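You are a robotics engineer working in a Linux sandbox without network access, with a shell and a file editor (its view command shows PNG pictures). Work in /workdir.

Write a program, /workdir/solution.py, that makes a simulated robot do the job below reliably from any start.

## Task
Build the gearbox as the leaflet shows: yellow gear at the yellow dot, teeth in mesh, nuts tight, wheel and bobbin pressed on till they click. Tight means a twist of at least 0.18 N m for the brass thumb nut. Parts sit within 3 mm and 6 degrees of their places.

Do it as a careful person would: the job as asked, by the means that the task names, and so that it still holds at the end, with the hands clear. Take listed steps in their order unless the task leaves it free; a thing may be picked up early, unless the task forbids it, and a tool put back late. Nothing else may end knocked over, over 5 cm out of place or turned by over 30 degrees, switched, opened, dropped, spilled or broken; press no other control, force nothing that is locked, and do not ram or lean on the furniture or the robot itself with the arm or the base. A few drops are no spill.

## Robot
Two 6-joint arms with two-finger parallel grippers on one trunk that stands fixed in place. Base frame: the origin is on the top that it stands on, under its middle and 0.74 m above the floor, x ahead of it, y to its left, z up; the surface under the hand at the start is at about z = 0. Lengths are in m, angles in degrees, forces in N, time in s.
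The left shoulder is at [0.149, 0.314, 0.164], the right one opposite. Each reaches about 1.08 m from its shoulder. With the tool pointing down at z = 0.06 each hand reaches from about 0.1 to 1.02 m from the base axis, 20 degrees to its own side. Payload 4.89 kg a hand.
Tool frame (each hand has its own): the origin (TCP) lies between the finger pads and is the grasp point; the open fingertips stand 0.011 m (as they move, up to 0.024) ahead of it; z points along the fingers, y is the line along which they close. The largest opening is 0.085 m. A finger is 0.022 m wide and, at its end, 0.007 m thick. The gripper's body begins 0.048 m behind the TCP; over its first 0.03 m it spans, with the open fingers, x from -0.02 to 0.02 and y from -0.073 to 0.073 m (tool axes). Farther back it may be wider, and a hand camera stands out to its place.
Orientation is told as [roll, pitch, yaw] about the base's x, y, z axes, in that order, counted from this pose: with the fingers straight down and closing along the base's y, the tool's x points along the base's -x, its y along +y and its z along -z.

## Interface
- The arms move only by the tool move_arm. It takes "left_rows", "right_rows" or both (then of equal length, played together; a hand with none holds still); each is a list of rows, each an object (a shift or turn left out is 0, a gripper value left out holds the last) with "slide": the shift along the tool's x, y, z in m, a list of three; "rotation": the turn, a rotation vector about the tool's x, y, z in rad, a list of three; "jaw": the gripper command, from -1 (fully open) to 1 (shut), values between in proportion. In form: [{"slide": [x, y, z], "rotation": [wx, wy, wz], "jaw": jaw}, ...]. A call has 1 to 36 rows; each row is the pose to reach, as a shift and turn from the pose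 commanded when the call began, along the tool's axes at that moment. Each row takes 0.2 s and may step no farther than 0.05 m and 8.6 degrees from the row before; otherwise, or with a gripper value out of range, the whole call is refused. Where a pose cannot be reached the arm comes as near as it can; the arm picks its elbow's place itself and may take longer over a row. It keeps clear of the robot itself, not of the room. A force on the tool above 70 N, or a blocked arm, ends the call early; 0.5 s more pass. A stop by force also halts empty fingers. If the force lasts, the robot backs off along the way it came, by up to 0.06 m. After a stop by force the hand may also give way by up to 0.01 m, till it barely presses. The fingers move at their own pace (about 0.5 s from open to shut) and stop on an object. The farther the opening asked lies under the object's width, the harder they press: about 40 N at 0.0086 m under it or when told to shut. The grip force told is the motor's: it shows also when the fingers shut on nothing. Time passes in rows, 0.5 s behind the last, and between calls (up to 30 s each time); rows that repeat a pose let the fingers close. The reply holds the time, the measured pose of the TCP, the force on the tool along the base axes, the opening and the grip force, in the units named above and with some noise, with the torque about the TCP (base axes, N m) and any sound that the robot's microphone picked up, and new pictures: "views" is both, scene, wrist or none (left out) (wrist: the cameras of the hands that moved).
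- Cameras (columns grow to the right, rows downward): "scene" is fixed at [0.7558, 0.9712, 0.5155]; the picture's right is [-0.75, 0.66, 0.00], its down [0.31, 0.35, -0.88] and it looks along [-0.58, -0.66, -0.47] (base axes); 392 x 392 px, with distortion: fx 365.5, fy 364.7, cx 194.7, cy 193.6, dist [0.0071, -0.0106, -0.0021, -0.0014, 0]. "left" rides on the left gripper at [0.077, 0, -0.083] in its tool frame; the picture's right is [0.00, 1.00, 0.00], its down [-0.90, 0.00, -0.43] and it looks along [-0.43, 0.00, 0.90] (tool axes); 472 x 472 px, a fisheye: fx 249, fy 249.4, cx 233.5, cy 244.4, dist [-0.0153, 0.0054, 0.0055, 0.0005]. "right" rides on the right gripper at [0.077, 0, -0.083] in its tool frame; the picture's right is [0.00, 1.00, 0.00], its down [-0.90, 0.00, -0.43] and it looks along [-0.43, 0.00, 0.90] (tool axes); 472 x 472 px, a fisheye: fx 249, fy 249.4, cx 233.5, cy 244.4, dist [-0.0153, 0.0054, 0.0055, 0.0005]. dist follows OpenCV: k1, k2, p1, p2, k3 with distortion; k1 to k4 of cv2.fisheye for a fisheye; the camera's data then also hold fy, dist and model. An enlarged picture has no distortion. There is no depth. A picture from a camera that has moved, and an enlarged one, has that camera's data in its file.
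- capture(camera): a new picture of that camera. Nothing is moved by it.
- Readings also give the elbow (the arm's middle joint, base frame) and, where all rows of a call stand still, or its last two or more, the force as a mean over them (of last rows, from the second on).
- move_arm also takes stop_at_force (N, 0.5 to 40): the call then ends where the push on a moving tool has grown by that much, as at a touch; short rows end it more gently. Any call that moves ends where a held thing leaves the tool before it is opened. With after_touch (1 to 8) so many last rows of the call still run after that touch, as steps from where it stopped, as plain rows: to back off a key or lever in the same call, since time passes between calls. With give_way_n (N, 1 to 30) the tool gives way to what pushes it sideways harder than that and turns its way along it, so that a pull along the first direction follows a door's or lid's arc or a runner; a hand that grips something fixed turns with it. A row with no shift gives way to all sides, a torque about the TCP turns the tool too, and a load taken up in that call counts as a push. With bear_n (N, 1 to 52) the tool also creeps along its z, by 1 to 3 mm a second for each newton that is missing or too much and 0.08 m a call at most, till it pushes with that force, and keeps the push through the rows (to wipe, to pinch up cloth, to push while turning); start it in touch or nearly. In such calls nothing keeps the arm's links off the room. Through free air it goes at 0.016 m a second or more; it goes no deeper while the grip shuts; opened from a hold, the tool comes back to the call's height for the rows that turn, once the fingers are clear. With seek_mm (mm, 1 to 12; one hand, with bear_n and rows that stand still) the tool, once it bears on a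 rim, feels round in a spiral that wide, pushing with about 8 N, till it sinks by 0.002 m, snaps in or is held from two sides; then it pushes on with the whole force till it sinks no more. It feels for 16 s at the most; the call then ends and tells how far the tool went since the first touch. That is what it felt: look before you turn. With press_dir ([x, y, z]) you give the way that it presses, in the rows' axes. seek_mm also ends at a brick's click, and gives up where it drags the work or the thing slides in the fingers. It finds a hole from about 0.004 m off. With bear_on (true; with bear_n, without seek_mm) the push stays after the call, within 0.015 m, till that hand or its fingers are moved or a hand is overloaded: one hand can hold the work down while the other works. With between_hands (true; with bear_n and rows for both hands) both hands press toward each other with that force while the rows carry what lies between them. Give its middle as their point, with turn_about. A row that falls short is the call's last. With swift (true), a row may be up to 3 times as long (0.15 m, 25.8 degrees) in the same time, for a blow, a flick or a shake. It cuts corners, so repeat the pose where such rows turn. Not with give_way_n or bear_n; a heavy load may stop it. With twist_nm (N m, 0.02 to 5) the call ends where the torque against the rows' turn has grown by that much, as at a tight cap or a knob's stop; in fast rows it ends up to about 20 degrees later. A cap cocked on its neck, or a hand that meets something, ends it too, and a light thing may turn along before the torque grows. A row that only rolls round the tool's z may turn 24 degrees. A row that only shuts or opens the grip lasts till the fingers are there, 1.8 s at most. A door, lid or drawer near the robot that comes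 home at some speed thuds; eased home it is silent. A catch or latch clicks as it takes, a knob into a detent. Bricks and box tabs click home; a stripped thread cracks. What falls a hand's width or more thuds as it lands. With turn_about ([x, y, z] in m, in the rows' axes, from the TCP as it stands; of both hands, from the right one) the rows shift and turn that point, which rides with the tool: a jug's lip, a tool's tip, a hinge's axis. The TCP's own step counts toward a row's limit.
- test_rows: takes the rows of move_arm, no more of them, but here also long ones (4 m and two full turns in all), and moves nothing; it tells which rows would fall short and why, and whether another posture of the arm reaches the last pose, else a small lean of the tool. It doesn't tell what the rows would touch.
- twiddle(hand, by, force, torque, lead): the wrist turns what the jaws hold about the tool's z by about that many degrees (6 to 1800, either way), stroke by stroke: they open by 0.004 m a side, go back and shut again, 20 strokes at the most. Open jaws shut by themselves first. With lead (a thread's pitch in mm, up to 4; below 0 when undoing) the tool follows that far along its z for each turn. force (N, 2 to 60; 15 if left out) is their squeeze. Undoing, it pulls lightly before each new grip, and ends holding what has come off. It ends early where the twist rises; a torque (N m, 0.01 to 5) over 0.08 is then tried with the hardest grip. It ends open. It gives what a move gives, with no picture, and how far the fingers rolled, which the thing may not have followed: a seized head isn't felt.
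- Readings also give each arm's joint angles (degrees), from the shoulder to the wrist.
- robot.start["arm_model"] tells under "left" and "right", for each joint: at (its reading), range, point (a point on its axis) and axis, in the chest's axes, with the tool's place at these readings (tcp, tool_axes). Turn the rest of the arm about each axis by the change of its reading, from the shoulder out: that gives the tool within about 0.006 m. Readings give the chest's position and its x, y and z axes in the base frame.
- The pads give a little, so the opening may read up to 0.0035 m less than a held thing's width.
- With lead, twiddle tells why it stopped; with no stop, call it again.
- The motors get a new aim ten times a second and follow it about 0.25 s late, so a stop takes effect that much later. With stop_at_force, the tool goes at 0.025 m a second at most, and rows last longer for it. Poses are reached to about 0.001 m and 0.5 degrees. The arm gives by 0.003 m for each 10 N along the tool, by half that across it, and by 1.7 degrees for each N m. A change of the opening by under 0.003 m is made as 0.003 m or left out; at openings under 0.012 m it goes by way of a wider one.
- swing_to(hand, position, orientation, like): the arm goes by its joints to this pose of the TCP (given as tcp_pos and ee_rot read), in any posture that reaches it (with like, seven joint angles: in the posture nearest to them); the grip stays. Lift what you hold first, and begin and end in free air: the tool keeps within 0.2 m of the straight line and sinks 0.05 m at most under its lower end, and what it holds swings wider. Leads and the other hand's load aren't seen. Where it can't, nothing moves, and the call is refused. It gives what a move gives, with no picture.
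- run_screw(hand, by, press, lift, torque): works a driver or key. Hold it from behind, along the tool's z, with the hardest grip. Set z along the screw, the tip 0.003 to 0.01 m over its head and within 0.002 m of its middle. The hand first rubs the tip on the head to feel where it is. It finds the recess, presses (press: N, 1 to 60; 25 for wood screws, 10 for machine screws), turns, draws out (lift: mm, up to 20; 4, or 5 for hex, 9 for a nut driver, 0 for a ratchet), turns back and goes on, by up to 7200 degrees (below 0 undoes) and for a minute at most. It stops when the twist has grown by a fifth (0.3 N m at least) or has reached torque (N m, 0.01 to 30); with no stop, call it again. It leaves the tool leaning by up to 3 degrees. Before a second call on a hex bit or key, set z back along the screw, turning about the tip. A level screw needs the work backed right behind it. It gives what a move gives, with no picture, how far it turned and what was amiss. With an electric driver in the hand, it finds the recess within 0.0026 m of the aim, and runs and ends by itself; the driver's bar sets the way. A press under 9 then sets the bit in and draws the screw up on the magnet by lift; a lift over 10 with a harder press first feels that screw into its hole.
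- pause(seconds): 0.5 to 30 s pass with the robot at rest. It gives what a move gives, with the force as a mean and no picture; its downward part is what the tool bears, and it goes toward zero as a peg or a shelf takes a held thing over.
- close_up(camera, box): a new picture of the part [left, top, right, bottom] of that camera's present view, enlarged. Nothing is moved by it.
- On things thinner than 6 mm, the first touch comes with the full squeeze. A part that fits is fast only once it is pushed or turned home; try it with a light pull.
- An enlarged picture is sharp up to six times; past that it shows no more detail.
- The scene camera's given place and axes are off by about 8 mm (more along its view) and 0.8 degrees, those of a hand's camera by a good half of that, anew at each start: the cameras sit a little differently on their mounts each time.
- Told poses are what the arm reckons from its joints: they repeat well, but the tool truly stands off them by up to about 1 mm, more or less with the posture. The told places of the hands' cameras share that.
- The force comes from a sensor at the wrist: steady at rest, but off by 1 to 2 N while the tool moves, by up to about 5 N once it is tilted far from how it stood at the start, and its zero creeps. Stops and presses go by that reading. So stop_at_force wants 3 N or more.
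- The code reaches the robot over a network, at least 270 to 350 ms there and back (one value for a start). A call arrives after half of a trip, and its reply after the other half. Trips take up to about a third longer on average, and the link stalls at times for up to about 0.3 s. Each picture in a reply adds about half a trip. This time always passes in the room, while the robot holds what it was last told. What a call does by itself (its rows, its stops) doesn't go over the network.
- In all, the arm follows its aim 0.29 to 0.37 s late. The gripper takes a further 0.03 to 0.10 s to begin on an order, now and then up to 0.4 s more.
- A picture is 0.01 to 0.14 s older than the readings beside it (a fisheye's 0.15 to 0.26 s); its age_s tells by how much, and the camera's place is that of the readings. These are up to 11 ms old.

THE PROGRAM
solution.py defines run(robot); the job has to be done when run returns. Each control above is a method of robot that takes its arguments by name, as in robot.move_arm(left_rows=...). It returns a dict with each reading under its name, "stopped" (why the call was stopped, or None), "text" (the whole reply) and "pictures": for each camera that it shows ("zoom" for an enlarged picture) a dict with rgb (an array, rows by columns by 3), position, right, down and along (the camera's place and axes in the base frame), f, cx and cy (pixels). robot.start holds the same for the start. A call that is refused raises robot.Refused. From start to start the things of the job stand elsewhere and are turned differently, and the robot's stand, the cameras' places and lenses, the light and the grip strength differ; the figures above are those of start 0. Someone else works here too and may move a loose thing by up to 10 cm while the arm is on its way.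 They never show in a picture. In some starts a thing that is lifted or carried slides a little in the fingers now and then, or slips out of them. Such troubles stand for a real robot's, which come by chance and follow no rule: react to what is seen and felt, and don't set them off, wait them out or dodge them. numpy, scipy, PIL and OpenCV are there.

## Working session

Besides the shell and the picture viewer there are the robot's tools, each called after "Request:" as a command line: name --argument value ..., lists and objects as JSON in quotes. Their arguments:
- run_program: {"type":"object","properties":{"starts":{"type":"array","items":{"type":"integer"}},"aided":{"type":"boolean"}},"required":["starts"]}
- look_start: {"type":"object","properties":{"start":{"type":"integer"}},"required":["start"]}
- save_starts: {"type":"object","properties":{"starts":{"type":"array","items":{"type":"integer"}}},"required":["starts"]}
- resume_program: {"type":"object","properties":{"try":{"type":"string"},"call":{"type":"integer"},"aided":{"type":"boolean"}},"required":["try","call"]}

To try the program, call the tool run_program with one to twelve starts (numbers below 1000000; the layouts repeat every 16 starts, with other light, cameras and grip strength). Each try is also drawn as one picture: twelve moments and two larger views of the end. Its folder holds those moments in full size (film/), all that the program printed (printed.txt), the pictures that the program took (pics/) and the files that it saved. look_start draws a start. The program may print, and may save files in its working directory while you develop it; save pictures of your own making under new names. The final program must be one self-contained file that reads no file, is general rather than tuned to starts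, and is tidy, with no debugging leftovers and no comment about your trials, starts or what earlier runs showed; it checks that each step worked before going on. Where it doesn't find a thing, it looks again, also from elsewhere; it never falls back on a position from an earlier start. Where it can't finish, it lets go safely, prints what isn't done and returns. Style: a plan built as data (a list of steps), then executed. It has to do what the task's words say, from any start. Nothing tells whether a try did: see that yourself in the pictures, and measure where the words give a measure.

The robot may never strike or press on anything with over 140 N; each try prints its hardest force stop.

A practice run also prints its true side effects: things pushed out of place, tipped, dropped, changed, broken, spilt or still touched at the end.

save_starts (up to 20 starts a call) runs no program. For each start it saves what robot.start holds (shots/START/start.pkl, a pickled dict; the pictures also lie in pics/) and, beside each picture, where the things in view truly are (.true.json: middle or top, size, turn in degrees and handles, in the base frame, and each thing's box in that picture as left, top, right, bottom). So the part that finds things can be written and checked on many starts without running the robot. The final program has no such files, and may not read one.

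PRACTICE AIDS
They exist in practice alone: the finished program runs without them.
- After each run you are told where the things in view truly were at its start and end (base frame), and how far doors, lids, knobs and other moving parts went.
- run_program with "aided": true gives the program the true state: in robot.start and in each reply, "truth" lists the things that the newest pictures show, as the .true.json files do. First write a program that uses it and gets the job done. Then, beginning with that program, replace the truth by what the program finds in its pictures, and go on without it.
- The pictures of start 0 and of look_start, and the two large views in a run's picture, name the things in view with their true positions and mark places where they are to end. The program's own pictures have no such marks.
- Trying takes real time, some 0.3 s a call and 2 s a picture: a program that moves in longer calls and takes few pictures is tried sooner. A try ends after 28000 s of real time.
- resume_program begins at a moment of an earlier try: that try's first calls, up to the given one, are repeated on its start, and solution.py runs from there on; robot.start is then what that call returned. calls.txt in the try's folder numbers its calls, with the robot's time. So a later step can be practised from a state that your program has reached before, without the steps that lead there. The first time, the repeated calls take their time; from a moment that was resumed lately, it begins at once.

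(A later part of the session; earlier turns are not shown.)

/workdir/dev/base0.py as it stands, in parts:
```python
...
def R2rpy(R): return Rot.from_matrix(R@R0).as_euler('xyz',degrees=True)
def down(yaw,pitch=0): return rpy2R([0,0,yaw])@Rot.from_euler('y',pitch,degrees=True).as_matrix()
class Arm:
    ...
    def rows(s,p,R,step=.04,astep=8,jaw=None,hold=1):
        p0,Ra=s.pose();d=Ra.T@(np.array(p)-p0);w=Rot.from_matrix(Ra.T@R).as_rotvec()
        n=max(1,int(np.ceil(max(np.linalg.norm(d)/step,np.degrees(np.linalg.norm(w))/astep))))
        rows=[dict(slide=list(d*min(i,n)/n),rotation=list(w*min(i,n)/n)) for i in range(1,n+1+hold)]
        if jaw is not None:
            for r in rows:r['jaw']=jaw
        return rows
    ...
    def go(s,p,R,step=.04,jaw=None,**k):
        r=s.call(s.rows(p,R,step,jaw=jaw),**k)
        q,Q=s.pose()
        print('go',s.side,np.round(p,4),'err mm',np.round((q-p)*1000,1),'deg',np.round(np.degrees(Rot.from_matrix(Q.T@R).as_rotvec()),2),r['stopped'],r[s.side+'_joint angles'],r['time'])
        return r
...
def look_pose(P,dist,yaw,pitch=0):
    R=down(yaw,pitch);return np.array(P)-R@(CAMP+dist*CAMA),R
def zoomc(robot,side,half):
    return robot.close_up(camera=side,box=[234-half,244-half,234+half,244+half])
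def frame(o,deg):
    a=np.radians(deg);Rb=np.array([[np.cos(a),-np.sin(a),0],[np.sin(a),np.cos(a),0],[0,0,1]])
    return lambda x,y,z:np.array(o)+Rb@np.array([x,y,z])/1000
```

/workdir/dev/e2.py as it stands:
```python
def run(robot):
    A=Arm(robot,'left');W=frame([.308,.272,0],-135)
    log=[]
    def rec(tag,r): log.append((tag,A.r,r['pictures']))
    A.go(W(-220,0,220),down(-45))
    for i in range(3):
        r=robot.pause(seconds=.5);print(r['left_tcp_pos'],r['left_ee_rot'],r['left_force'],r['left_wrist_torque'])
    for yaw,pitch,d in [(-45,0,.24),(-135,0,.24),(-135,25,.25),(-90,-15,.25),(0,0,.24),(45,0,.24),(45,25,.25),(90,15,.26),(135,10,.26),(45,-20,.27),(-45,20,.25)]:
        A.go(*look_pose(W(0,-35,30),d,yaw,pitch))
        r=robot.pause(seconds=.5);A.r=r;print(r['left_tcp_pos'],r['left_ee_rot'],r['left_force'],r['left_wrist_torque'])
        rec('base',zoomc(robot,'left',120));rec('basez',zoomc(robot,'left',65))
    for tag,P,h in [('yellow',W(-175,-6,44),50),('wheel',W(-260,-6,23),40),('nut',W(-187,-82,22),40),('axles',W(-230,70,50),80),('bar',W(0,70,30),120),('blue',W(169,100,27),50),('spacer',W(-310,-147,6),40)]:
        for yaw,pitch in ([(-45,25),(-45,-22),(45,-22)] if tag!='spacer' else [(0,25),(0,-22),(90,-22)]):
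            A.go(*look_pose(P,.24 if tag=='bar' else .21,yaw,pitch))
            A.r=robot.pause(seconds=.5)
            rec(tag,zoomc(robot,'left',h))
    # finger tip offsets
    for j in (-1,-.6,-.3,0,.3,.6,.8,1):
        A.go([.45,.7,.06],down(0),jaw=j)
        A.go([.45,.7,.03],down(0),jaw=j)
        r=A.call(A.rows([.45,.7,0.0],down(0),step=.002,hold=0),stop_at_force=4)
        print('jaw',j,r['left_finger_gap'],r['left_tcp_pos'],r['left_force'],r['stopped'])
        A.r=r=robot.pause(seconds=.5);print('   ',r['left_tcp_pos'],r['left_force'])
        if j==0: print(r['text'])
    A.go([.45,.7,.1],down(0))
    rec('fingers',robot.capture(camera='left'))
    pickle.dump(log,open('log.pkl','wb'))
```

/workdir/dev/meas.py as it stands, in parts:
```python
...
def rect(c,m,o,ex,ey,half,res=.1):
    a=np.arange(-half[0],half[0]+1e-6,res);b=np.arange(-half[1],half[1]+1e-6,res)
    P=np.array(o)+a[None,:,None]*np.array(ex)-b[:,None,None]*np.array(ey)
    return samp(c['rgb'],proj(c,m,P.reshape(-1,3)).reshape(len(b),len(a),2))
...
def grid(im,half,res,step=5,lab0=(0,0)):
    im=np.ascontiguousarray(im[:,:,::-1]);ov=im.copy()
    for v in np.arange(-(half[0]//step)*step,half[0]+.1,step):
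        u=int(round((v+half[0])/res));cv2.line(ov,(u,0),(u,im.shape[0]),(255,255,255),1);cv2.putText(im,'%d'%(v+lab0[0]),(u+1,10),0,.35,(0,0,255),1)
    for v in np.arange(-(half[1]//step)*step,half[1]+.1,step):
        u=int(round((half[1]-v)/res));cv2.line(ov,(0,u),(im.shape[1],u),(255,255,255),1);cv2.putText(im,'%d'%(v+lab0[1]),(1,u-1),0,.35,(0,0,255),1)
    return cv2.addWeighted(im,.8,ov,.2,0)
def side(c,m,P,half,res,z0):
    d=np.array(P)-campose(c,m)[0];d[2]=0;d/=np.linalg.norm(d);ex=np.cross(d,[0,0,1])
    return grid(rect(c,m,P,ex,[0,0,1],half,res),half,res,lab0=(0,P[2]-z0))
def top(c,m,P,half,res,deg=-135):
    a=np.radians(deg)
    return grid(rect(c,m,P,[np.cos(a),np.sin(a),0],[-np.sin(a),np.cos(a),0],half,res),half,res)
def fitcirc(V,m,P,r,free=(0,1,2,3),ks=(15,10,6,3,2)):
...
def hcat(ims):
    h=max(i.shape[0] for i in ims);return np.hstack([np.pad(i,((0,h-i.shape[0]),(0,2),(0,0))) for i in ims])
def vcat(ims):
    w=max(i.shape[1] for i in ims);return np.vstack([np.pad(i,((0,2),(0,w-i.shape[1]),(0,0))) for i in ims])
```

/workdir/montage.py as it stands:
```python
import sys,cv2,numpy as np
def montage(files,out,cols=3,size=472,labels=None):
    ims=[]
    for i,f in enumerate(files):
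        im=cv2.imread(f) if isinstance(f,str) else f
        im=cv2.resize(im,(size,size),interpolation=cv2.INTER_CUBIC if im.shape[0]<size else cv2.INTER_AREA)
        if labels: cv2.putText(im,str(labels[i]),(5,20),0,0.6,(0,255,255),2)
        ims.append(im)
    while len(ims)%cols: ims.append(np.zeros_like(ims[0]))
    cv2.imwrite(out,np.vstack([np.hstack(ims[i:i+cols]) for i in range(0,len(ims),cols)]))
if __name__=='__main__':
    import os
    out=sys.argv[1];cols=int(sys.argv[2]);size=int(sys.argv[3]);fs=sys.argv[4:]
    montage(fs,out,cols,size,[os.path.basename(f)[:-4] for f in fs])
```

View /workdir/pics/a.png

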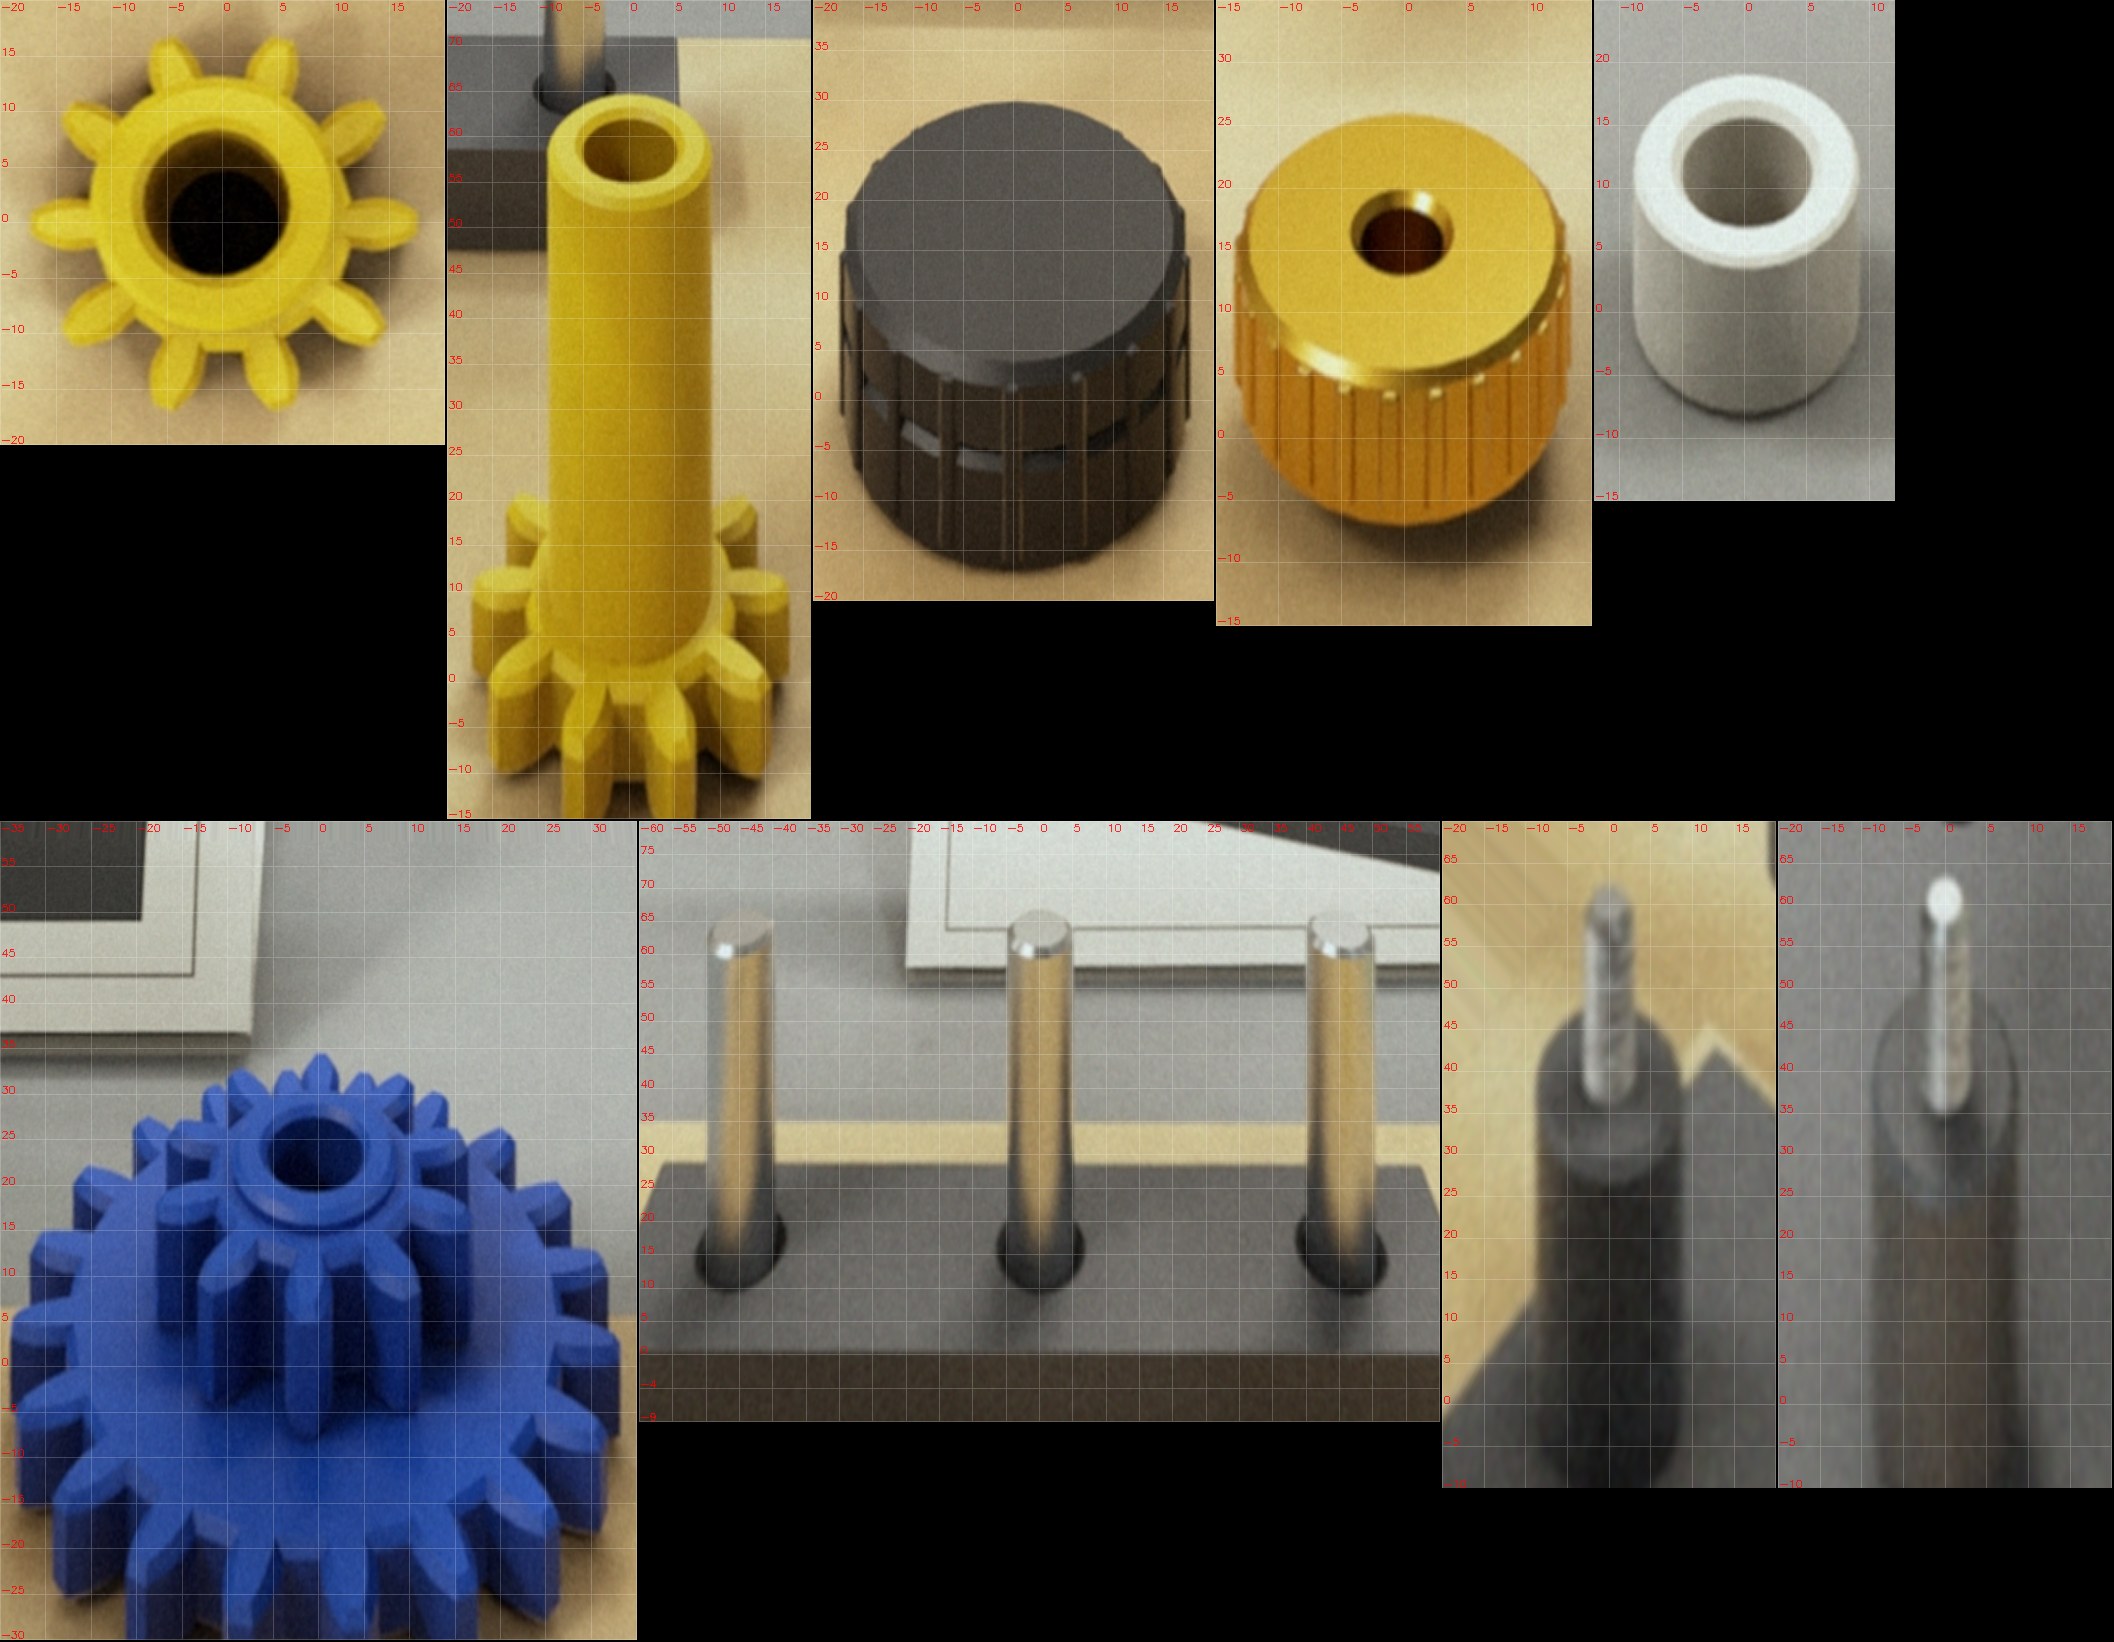

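```bash
cd /workdir; cat > dev/e3.py <<'E'
def run(robot):
    A=Arm(robot,'left');B=Arm(robot,'right');W=frame([.308,.272,0],-135)
    log=[]
    def rec(tag,r): log.append((tag,None,r['pictures']))
    B.go([.45,-.5,.34],down(0))
    rec('scene',robot.capture(camera='scene'))
    B.go([.35,-.2,.34],down(130,20));rec('pole',robot.capture(camera='right'))
    B.go([.35,-.2,.34],down(160,-30));rec('pole',robot.capture(camera='right'))
    B.go([.35,-.05,.5],down(170,-55));rec('pole',robot.capture(camera='right'))
    B.go([.35,-.3,.5],down(130,-55));rec('pole',robot.capture(camera='right'))
    B.go([.45,-.5,.34],down(0))
    A.go([.45,.4,.25],down(0))
    def test(p,R):
        r=robot.test_rows(left_rows=A.rows(p,R,hold=0));print('TEST',np.round(p,3),R2rpy(R).round(),{k:v for k,v in r.items() if k!='pictures'})
    test([.2,.4,.1],down(0));test([.2,.4,.1],down(170));test([.26,.42,.03],down(90));test([1.1,.42,.03],down(0))
    A.go([.35,.2,.2],down(0))
    for tag,P,h in [('red',W(262,-16,35),55),('bobbin',W(275,75,29),40)]:
        for yaw,pitch in [(-45,25),(-45,-22),(-135,-15)]:
            A.go(*look_pose(P,.23,yaw,pitch))
            A.r=robot.pause(seconds=.5)
            rec(tag,zoomc(robot,'left',h))
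    A.go([.2,.1,.2],down(-90))
    for tag,P,h in [('nutdown',W(233,-148,8),40),('spside',W(165,-129,9),40)]:
        for yaw,pitch in [(90,0),(110,-22),(45,-10)]:
            A.go(*look_pose(P,.26,yaw,pitch))
            A.r=robot.pause(seconds=.5)
            rec(tag,zoomc(robot,'left',h))
    pickle.dump(log,open('log.pkl','wb'))
E
cat dev/base0.py dev/e3.py > solution.py
```

```text
(no output)
```

Request:
run_program --starts '[13]'

```text
start 13: the program ran to its end; ended at 89 s after 54 calls; force stops 0; side effects: none; picture: runs/006_start13/film.png
truly, at the start (base frame, m): steel axle middle [0.552, 0.417, 0.048], turned -135.0 degrees; steel axle middle [0.52, 0.385, 0.048], turned -135.0 degrees; steel axle middle [0.488, 0.354, 0.048], turned -135.0 degrees; small yellow gear middle [0.428, 0.4, 0.044], turned -135.0 degrees; blue double gear middle [0.259, 0.082, 0.027], turned -119.0 degrees; white spacer middle [0.1, 0.247, 0.009], turned -136.0 degrees; white spacer middle [0.423, 0.595, 0.006], turned -6.0 degrees; large red gear middle [0.112, 0.098, 0.038], turned -135.0 degrees; teal bridge bar middle [0.357, 0.223, 0.03], turned -135.0 degrees; brass thumb nut middle [0.382, 0.462, 0.022], turned -108.0 degrees; brass thumb nut middle [0.038, 0.212, 0.008], turned 39.0 degrees; black hand wheel middle [0.488, 0.46, 0.023], turned -135.0 degrees; green bobbin middle [0.166, 0.025, 0.029], turned -135.0 degrees; gearbox leaflet middle [0.528, 0.127, 0.133], turned -134.0 degrees; gearbox kit board middle [0.308, 0.272, 0.015], turned -135.0 degrees; gearbox base middle [0.283, 0.297, 0.052], turned -135.0 degrees
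truly, at the end (base frame, m): steel axle middle [0.552, 0.417, 0.048], turned -135.0 degrees; steel axle middle [0.52, 0.385, 0.048], turned -135.0 degrees; steel axle middle [0.488, 0.354, 0.048], turned -135.0 degrees; small yellow gear middle [0.428, 0.4, 0.044], turned -135.0 degrees; blue double gear middle [0.259, 0.082, 0.027], turned -119.0 degrees; white spacer middle [0.1, 0.247, 0.009], turned -136.0 degrees; white spacer middle [0.423, 0.595, 0.006], turned -6.0 degrees; large red gear middle [0.112, 0.098, 0.038], turned -135.0 degrees; teal bridge bar middle [0.357, 0.223, 0.03], turned -135.0 degrees; brass thumb nut middle [0.382, 0.462, 0.022], turned -108.0 degrees; brass thumb nut middle [0.038, 0.212, 0.008], turned 39.0 degrees; black hand wheel middle [0.488, 0.46, 0.023], turned -135.0 degrees; green bobbin middle [0.166, 0.025, 0.029], turned -135.0 degrees; gearbox base middle [0.283, 0.297, 0.052], turned -135.0 degrees; gearbox kit board middle [0.308, 0.272, 0.015], turned -135.0 degrees
d would fall short': "row 11, 12 (row 11: the arm would meet the robot's body; short by 0.009 m and 3.0 degrees; no clear posture reaches the last pose from here; it does with the tool turned by [-11.0, 11.0, 0.0] degrees about the base axes)"}
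TEST [1.1  0.42 0.03] [0. 0. 0.] {'stopped': None, 'text': 'left hand would fall short: row 15, 16, 17, 18 (row 15: joint 3 at its end (1 is at the shoulder); short by 0.019 m and 0.0 degrees; no clear posture reaches the last pose from here)', 'left hand would fall short': 'row 15, 16, 17, 18 (row 15: joint 3 at its end (1 is at the shoulder); short by 0.019 m and 0.0 degrees; no clear posture reaches the last pose from here)'}
go left [0.35 0.2  0.2 ] err mm [0.3 0.4 0.8] deg [0.1 0.  0. ] None [15.6, -18.2, 0.0, 126.8, 108.5, 90.1, 15.6] 29.5
go left [0.1347 0.0748 0.1573] err mm [-0.1 -0.   0.4] deg [-0.   0.2  0. ] None [53.0, -3.1, 0.0, 118.7, 91.0, 86.7, 7.3] 32.1
go left [0.064  0.1454 0.1424] err mm [ 0.3 -0.   0.1] deg [-0.4 -0.1  0. ] None [67.5, -42.3, 0.0, 154.2, 132.4, 97.8, 21.1] 36.2
go left [0.1492 0.1358 0.1498] err mm [0.2 0.3 0.1] deg [ 0.15 -0.3  -0.19] None [31.8, -32.8, 0.0, 142.4, 106.4, 75.6, -103.7] 41.5
go left [0.1898 0.0013 0.1513] err mm [0.4 0.2 0. ] deg [-0.08  0.1   0.18] None [52.9, 9.4, 0.0, 106.4, 91.2, 86.6, 7.4] 47.0
go left [0.1192 0.0719 0.1364] err mm [ 0.1 -0.3  0.8] deg [-0.13  0.    0.19] None [62.8, -21.9, 0.0, 148.3, 147.5, 96.4, 16.7] 51.0
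go left [0.2044 0.0623 0.1438] err mm [ 0.1 -0.1 -0.8] deg [ 0.07 -0.2  -0.1 ] None [37.6, -13.4, 0.0, 133.6, 118.3, 75.3, -97.7] 56.3
go left [0.2 0.1 0.2] err mm [0.4 0.2 0.7] deg [-0.2 -0.2  0. ] None [43.8, -20.7, 0.0, 128.2, 107.3, 90.0, -46.2] 60.4
go left [0.0386 0.1771 0.1598] err mm [-0.6 -0.1 -0.3] deg [-0.2 -0.1 -0.3] None [61.9, -41.1, 0.0, 143.3, 102.3, 90.1, 151.6] 66.2
go left [0.0691 0.1281 0.1357] err mm [ 0.2  0.2 -0.4] deg [0.14 0.2  0.09] None [63.1, -11.4, 0.0, 129.3, 95.9, 92.4, 173.7] 69.8
go left [-0.0043  0.169   0.1514] err mm [-0.   0.1 -0. ] deg [-0.27  0.1   0.2 ] None [81.8, -28.5, 0.0, 139.1, 104.7, 98.2, 127.4] 74.5
go left [0.1001 0.2117 0.1608] err mm [ 0.1  0.1 -0.6] deg [0.2 0.1 0. ] None [39.8, -49.9, 0.0, 145.0, 94.8, 89.9, 129.8] 78.6
go left [0.1306 0.1628 0.1367] err mm [-0.3 -0.7  0. ] deg [ 0.23 -0.2  -0.19] None [51.3, -15.3, 0.0, 132.1, 95.9, 96.6, 162.4] 82.2
go left [0.0572 0.2037 0.1524] err mm [ 0.3 -0.3  0.2] deg [-0.   0.1 -0. ] None [64.9, -39.5, 0.0, 143.5, 100.5, 99.5, 110.2] 86.9
```

```bash
cd /workdir; grep TEST runs/006_start13/printed.txt | cut -c1-330 | head -3
cat > dev/m4.py <<'E'
from meas import *
from montage import montage
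np.set_printoptions(suppress=True,linewidth=200)
L=pickle.load(open('runs/006_start13/log.pkl','rb'));Z={i:list(p.values())[0] for i,(t,r,p) in enumerate(L)}
montage([Z[i]['rgb'][:,:,::-1].copy() for i in range(5)],'pics/b.png',5,400)
x=np.load('dev/m13.npy');m=x[:6];B=frame([x[6],x[7],.5],x[9]);W=frame(B(0,35,0),x[9])
Y=fitcirc([Z[5],Z[6],Z[7]],m,W(262,-15,61),9);print('red',Y)
H=fitcirc([Z[8],Z[9],Z[10]],m,W(275,75,44),19);print('bobbin',H)
N=fitcirc([Z[11],Z[12],Z[13]],m,W(233,-147,16),8);print('nut',N)
r1=hcat([top(Z[5],m,np.r_[Y[0][:2],24],(35,35),.13),side(Z[6],m,np.r_[Y[0][:2],34.5],(35,35),.13,14.5),side(Z[9],m,np.r_[H[0][:2],24.5],(20,30),.11,14.5)])
r2=hcat([side(Z[12],m,np.r_[N[0][:2],5.5],(15,20),.08,.5),Z[11]['rgb'][100:380,100:380,::-1],Z[13]['rgb'][100:380,100:380,::-1],Z[14]['rgb'][100:380,100:380,::-1],Z[15]['rgb'][100:380,100:380,::-1]])
cv2.imwrite('pics/a.png',vcat([r1,r2]))
E
python3 dev/m4.py
```

```text
TEST [0.2 0.4 0.1] [0. 0. 0.] {'stopped': None, 'text': "left hand would fall short: row 7, 8 (row 7: the arm would meet the robot's body; short by 0.021 m and 0.0 degrees; no clear posture reaches the last pose from here; it does with the tool turned by [0.0, 30.0, 0.0] degrees about the base axes)", 'left hand would fall short
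TEST [0.2 0.4 0.1] [  0.   0. 170.] {'stopped': None, 'text': "left hand would fall short: row 17, 18, 19, 20, 21, 22 (row 17: the arm would meet the robot's body; short by 0.014 m and 8.0 degrees; no clear posture reaches the last pose from here; it does with the tool turned by [5.0, 30.0, 0.0] degrees about the base axes)", 'l
TEST [0.26 0.42 0.03] [ 0.  0. 90.] {'stopped': None, 'text': "left hand would fall short: row 11, 12 (row 11: the arm would meet the robot's body; short by 0.009 m and 3.0 degrees; no clear posture reaches the last pose from here; it does with the tool turned by [-11.0, 11.0, 0.0] degrees about the base axes)", 'left hand would
red (array([112.96,  96.76,  61.  ,   6.94]), np.float64(0.83))
bobbin (array([166.59,  25.77,  44.32,  18.95]), np.float64(0.56))
nut (array([ 37.95, 212.7 ,  17.53,   7.04]), np.float64(0.41))
```

View /workdir/pics/a.png

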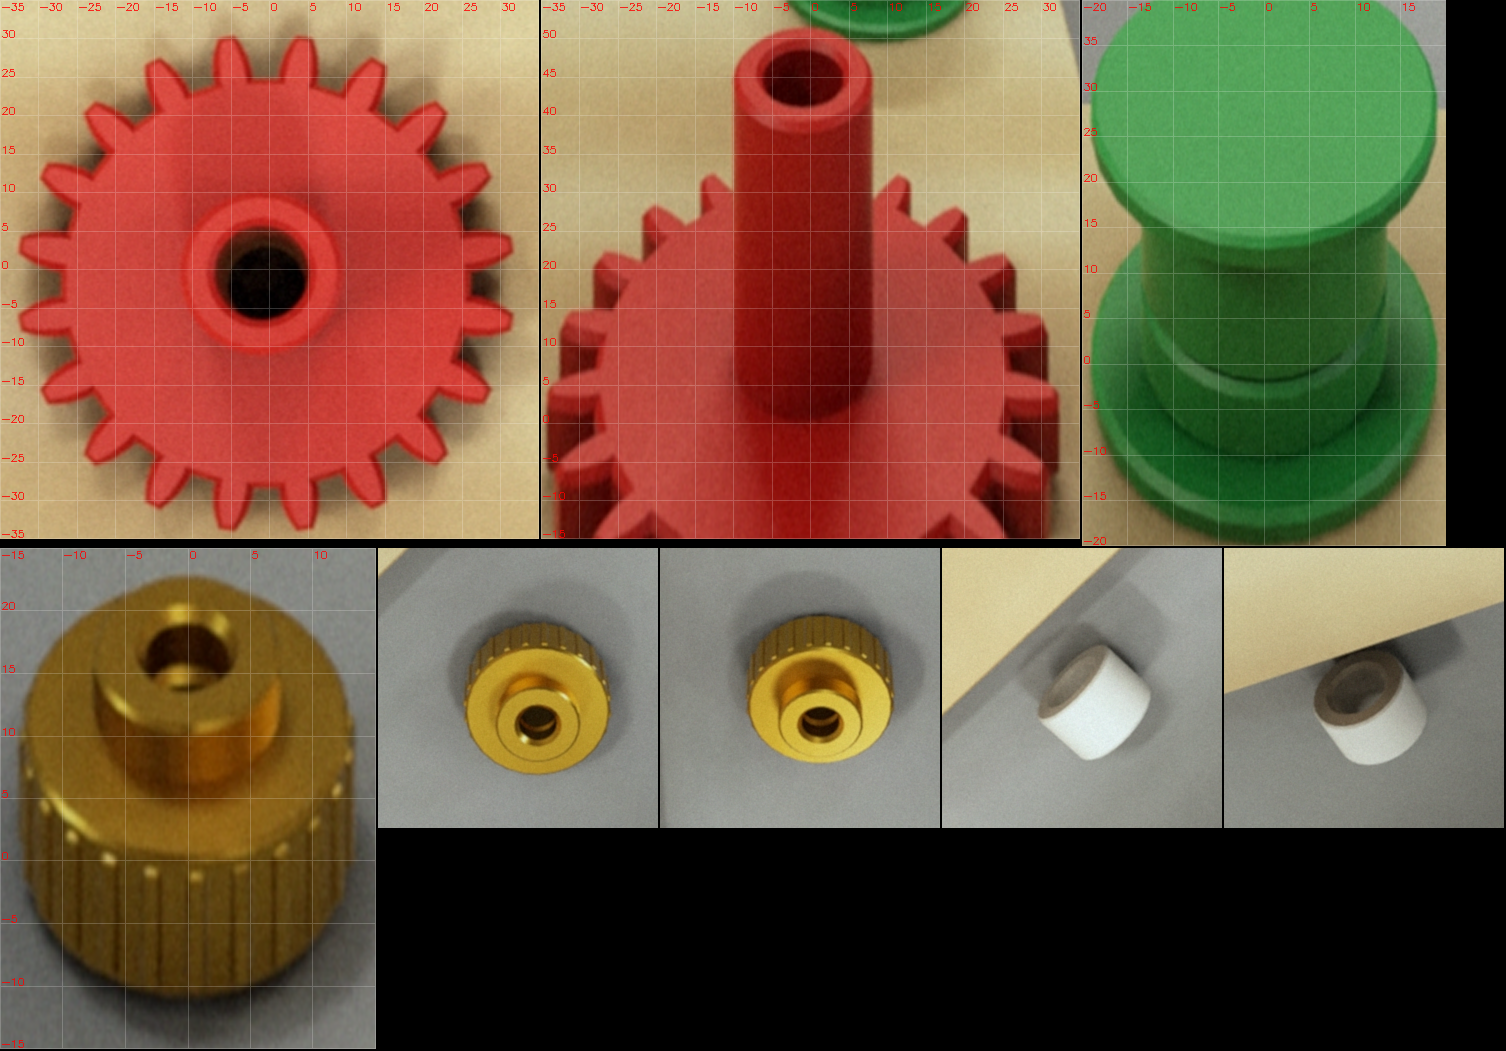

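View /workdir/pics/b.png

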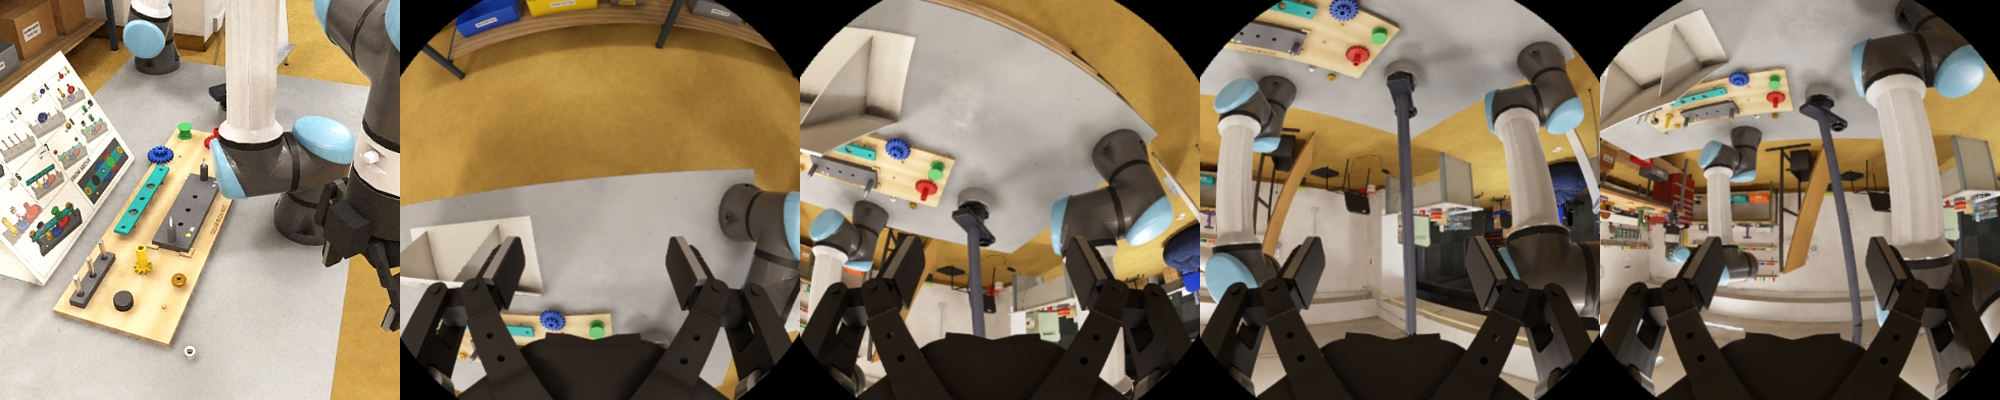

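```bash
cd /workdir; cat > dev/kin2.py <<'E'
import numpy as np, cv2, pickle, time, re
from scipy.spatial.transform import Rotation
UP=np.array([0,0,1.])
DOWN=np.diag([-1.,1,-1])
def turn(axis,deg): return Rotation.from_euler(axis,deg,degrees=True).as_matrix()
def pose(R,p):
    R=np.asarray(R);p=np.asarray(p,float)
    T=np.zeros(np.broadcast_shapes(R.shape[:-2],p.shape[:-1])+(4,4));T[...,:3,:3]=R;T[...,:3,3]=p;T[...,3,3]=1;return T
def facing(yaw,pitch=0.): return turn('z',yaw)@DOWN@turn('y',pitch)
def unit(v): return v/np.maximum(np.linalg.norm(v,axis=-1,keepdims=True),1e-9)
def dot(a,b): return (a*b).sum(-1)
def wrap(a): return (a+180)%360-180
def links(T,foot,s):
    z=T[...,:3,2];W=T[...,:3,3]-242*z;d=W-foot;rho=np.hypot(d[...,0],d[...,1])
    phi=np.arctan2(d[...,1],d[...,0])+s*np.arcsin(np.clip(134/rho,0,1))
    er=np.stack([np.cos(phi),np.sin(phi),0*phi],-1);et=np.cross(UP,er)
    u=unit(np.cross(z,et));W2=W-100*u
    r=dot(W2-foot,er);h=W2[...,2]-foot[2];D=np.hypot(r,h)
    bend=np.degrees(np.arccos(np.clip((D**2-425**2-392**2)/(2*425*392),-1,1)))
    el=np.arctan2(h,r)+np.arccos(np.clip((D**2+425**2-392**2)/(2*425*D),-1,1))
    E=foot+425*(np.cos(el)[...,None]*er+np.sin(el)[...,None]*UP)
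    roll=np.degrees(np.arctan2(-dot(T[...,:3,1],u),-dot(T[...,:3,0],u)))
    q6=np.degrees(np.arccos(dot(z,et)*-s))
    q5=np.degrees(np.arctan2(u[...,2],dot(u,er)))+90-np.degrees(el)+bend
    side=-s*et
    return dict(phi=np.degrees(phi),lean=90-np.degrees(el),bend=bend,q5=q5,q6=q6,roll=roll,S=foot+0*er,S2=foot+138*side,E=E+138*side,E2=E+7*side,W1=W2-127*side,W2=W2,W=W,side=side,rho=rho)
def read(r,side): return pose(turn('xyz',r[side+'_ee_rot'])@DOWN,np.array(r[side+'_tcp_pos'])*1000)
def rows(T0,Ts):
    out=[]
    for T in Ts:
        D=np.linalg.inv(T0)@T;out.append(dict(slide=list(D[:3,3]/1000),rotation=list(Rotation.from_matrix(D[:3,:3]).as_rotvec())))
    return out
def polar(foot,a,b,n):
    # a,b: (az,rho,z,yaw,pitch) of the wrist
    out=[]
    for t in np.linspace(0,1,n+1)[1:]:
        az,rho,z,yaw,pitch=np.array(a)*(1-t)+np.array(b)*t
        R=facing(yaw,pitch);out.append(pose(R,np.array([foot[0]+rho*np.cos(np.radians(az)),foot[1]+rho*np.sin(np.radians(az)),z])+242*R[:,2]))
    return out
E
cat > dev/e4.py <<'E'
def run(robot):
    rng=np.random.default_rng(0);log=[]
    FT=dict(left=np.array([60,420,164.]),right=np.array([60,-420,164.]))
    def go(side,r,T,jaw=-1):
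        T0=read(r,side);D=np.linalg.inv(T0)@T;w=Rotation.from_matrix(D[:3,:3]).as_rotvec();n=int(max(np.linalg.norm(D[:3,3])/40,np.degrees(np.linalg.norm(w))/8))+1
        return robot.move_arm(**{side+'_rows':[dict(slide=list(D[:3,3]/1000*min(i/n,1)),rotation=list(w*min(i/n,1)),jaw=jaw) for i in range(1,n+3)]})
    r=robot.start
    # the right camera looks at the left hand
    r=go('left',r,pose(facing(0),[450,430,400]))
    r=go('right',r,pose(facing(90,-64.5),[450,130,400]))
    pics=[]
    for yaw,jaw in((0,-1),(90,-1),(90,.3)):
        r=go('left',r,pose(facing(yaw),[450,430,400]),jaw)
        pics.append((r,robot.close_up(camera='right',box=[104,114,364,374])['pictures']['zoom']))
    pickle.dump(pics,open('hand.pkl','wb'))
    r=go('left',r,pose(facing(0),[450,430,400]))
    r=go('right',r,pose(facing(0),[400,-550,350]))
    for side,s,n in(('left',1,420),('right',-1,80)):
        foot=FT[side];a=(0,420,450,0,0)
        r=go(side,r,polar(foot,a,a,1)[0],.3);T0=read(r,side)
        for i in range(n):
            pitch=rng.uniform(-45,75) if i%3 else 0;az=s*rng.uniform(-100,20)
            b=(az,rng.uniform(150,330) if i%5 else rng.uniform(250,600),242*np.cos(np.radians(pitch))+rng.uniform(20,160),np.clip(az+s*25+rng.uniform(-175,175),-175,175),pitch)
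            Ts=polar(foot,a,b,30)
            try: t=robot.test_rows(**{side+'_rows':rows(T0,Ts)})['text']
            except robot.Refused as e: t='REFUSED '+str(e)
            log.append((side,np.array(Ts),t))
        r=go(side,r,pose(facing(0),[400,550*s,350]))
    pickle.dump(log,open('log.pkl','wb'))
E
cat dev/kin2.py dev/e4.py > solution.py; python3 - <<'E'
import sys;sys.path.insert(0,'dev')
from kin2 import *
L=pickle.load(open('runs/005_start13/log.pkl','rb'))
for i in(2,4,6,18,23):
    r=L[i][1];k=links(read(r,'left'),np.array([60,420,164.]),1);print(r['left_joint angles'],[round(float(k[n]),1) for n in('phi','lean','bend','q5','q6','roll')])
r=pickle.load(open('runs/004_start13/log.pkl','rb'))
d=pickle.load(open('shots/13/start.pkl','rb'));k=links(read(d,'right'),np.array([60,-420,164.]),-1);print(d['right_joint angles'],[round(float(k[n]),1) for n in('phi','lean','bend','q5','q6','roll')])
E
```

```text
[-7.2, -36.3, 0.0, 141.1, 104.7, 89.9, -142.2] [7.2, -36.3, 141.1, 104.7, 89.9, -142.1]
[27.4, -37.2, 0.0, 145.7, 116.6, 113.4, -109.2] [-27.3, -37.2, 145.7, 116.6, 113.4, -109.2]
[-38.2, -46.8, 0.0, 143.3, 87.1, 78.3, -129.3] [38.3, -46.9, 143.4, 87.2, 78.2, -129.3]
[37.4, -34.7, 0.0, 142.9, 110.6, 109.6, 82.2] [-37.3, -34.8, 142.9, 110.6, 109.6, 82.1]
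[-45.7, -29.3, 0.0, 145.3, 115.7, 67.8, -91.0] [45.7, -29.4, 145.4, 115.7, 67.8, -91.0]
[41.7, 8.6, 0.0, 84.2, 92.8, 90.0, 41.7] [41.8, 8.6, 84.1, 92.8, 90.0, -41.7]
```

Request:
run_program --starts '[13]'

```text
start 13: the program ran to its end; ended at 187 s after 514 calls; force stops 0; side effects: none; picture: runs/007_start13/film.png
truly, at the start (base frame, m): steel axle middle [0.552, 0.417, 0.048], turned -135.0 degrees; steel axle middle [0.52, 0.385, 0.048], turned -135.0 degrees; steel axle middle [0.488, 0.354, 0.048], turned -135.0 degrees; small yellow gear middle [0.428, 0.4, 0.044], turned -135.0 degrees; blue double gear middle [0.259, 0.082, 0.027], turned -119.0 degrees; white spacer middle [0.1, 0.247, 0.009], turned -136.0 degrees; white spacer middle [0.423, 0.595, 0.006], turned -6.0 degrees; large red gear middle [0.112, 0.098, 0.038], turned -135.0 degrees; teal bridge bar middle [0.357, 0.223, 0.03], turned -135.0 degrees; brass thumb nut middle [0.382, 0.462, 0.022], turned -108.0 degrees; brass thumb nut middle [0.038, 0.212, 0.008], turned 39.0 degrees; black hand wheel middle [0.488, 0.46, 0.023], turned -135.0 degrees; green bobbin middle [0.166, 0.025, 0.029], turned -135.0 degrees; gearbox leaflet middle [0.528, 0.127, 0.133], turned -134.0 degrees; gearbox kit board middle [0.308, 0.272, 0.015], turned -135.0 degrees; gearbox base middle [0.283, 0.297, 0.052], turned -135.0 degrees
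truly, at the end (base frame, m): steel axle middle [0.552, 0.417, 0.048], turned -135.0 degrees; steel axle middle [0.52, 0.385, 0.048], turned -135.0 degrees; steel axle middle [0.488, 0.354, 0.048], turned -135.0 degrees; small yellow gear middle [0.428, 0.4, 0.044], turned -135.0 degrees; blue double gear middle [0.259, 0.082, 0.027], turned -119.0 degrees; white spacer middle [0.1, 0.247, 0.009], turned -136.0 degrees; white spacer middle [0.423, 0.595, 0.006], turned -6.0 degrees; large red gear middle [0.112, 0.098, 0.038], turned -135.0 degrees; teal bridge bar middle [0.357, 0.223, 0.03], turned -135.0 degrees; brass thumb nut middle [0.382, 0.462, 0.022], turned -108.0 degrees; black hand wheel middle [0.488, 0.46, 0.023], turned -135.0 degrees; green bobbin middle [0.166, 0.025, 0.029], turned -135.0 degrees; gearbox base middle [0.283, 0.297, 0.052], turned -135.0 degrees; gearbox kit board middle [0.308, 0.272, 0.015], turned -135.0 degrees
```

```bash
cd /workdir; cat > dev/m5.py <<'E'
from kin2 import *
import meas,collections
L=pickle.load(open('runs/007_start13/log.pkl','rb'))
print(collections.Counter(re.sub(r'[\d.]+','#',re.search(r'row \d+: ([^;]*)',t).group(1)) if 'row ' in t and re.search(r'row \d+: ',t) else t[:80] for s,T,t in L))
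P=pickle.load(open('runs/007_start13/hand.pkl','rb'));ims=[]
for r,c in P:
    p=np.array(r['left_tcp_pos'])*1000
    ims.append(meas.grid(meas.rect(c,np.zeros(6),p+[0,0,80],[1,0,0],[0,0,1],(130,120),.42),(130,120),.42,10,(0,80)))
cv2.imwrite('pics/a.png',meas.hcat(ims))
E
python3 dev/m5.py
```

```text
Counter({'every row is in reach': 326, "the arm would meet the robot's body": 169, 'joint # at its end (# is at the shoulder)': 4, 'the arm would meet the other arm': 1})
```

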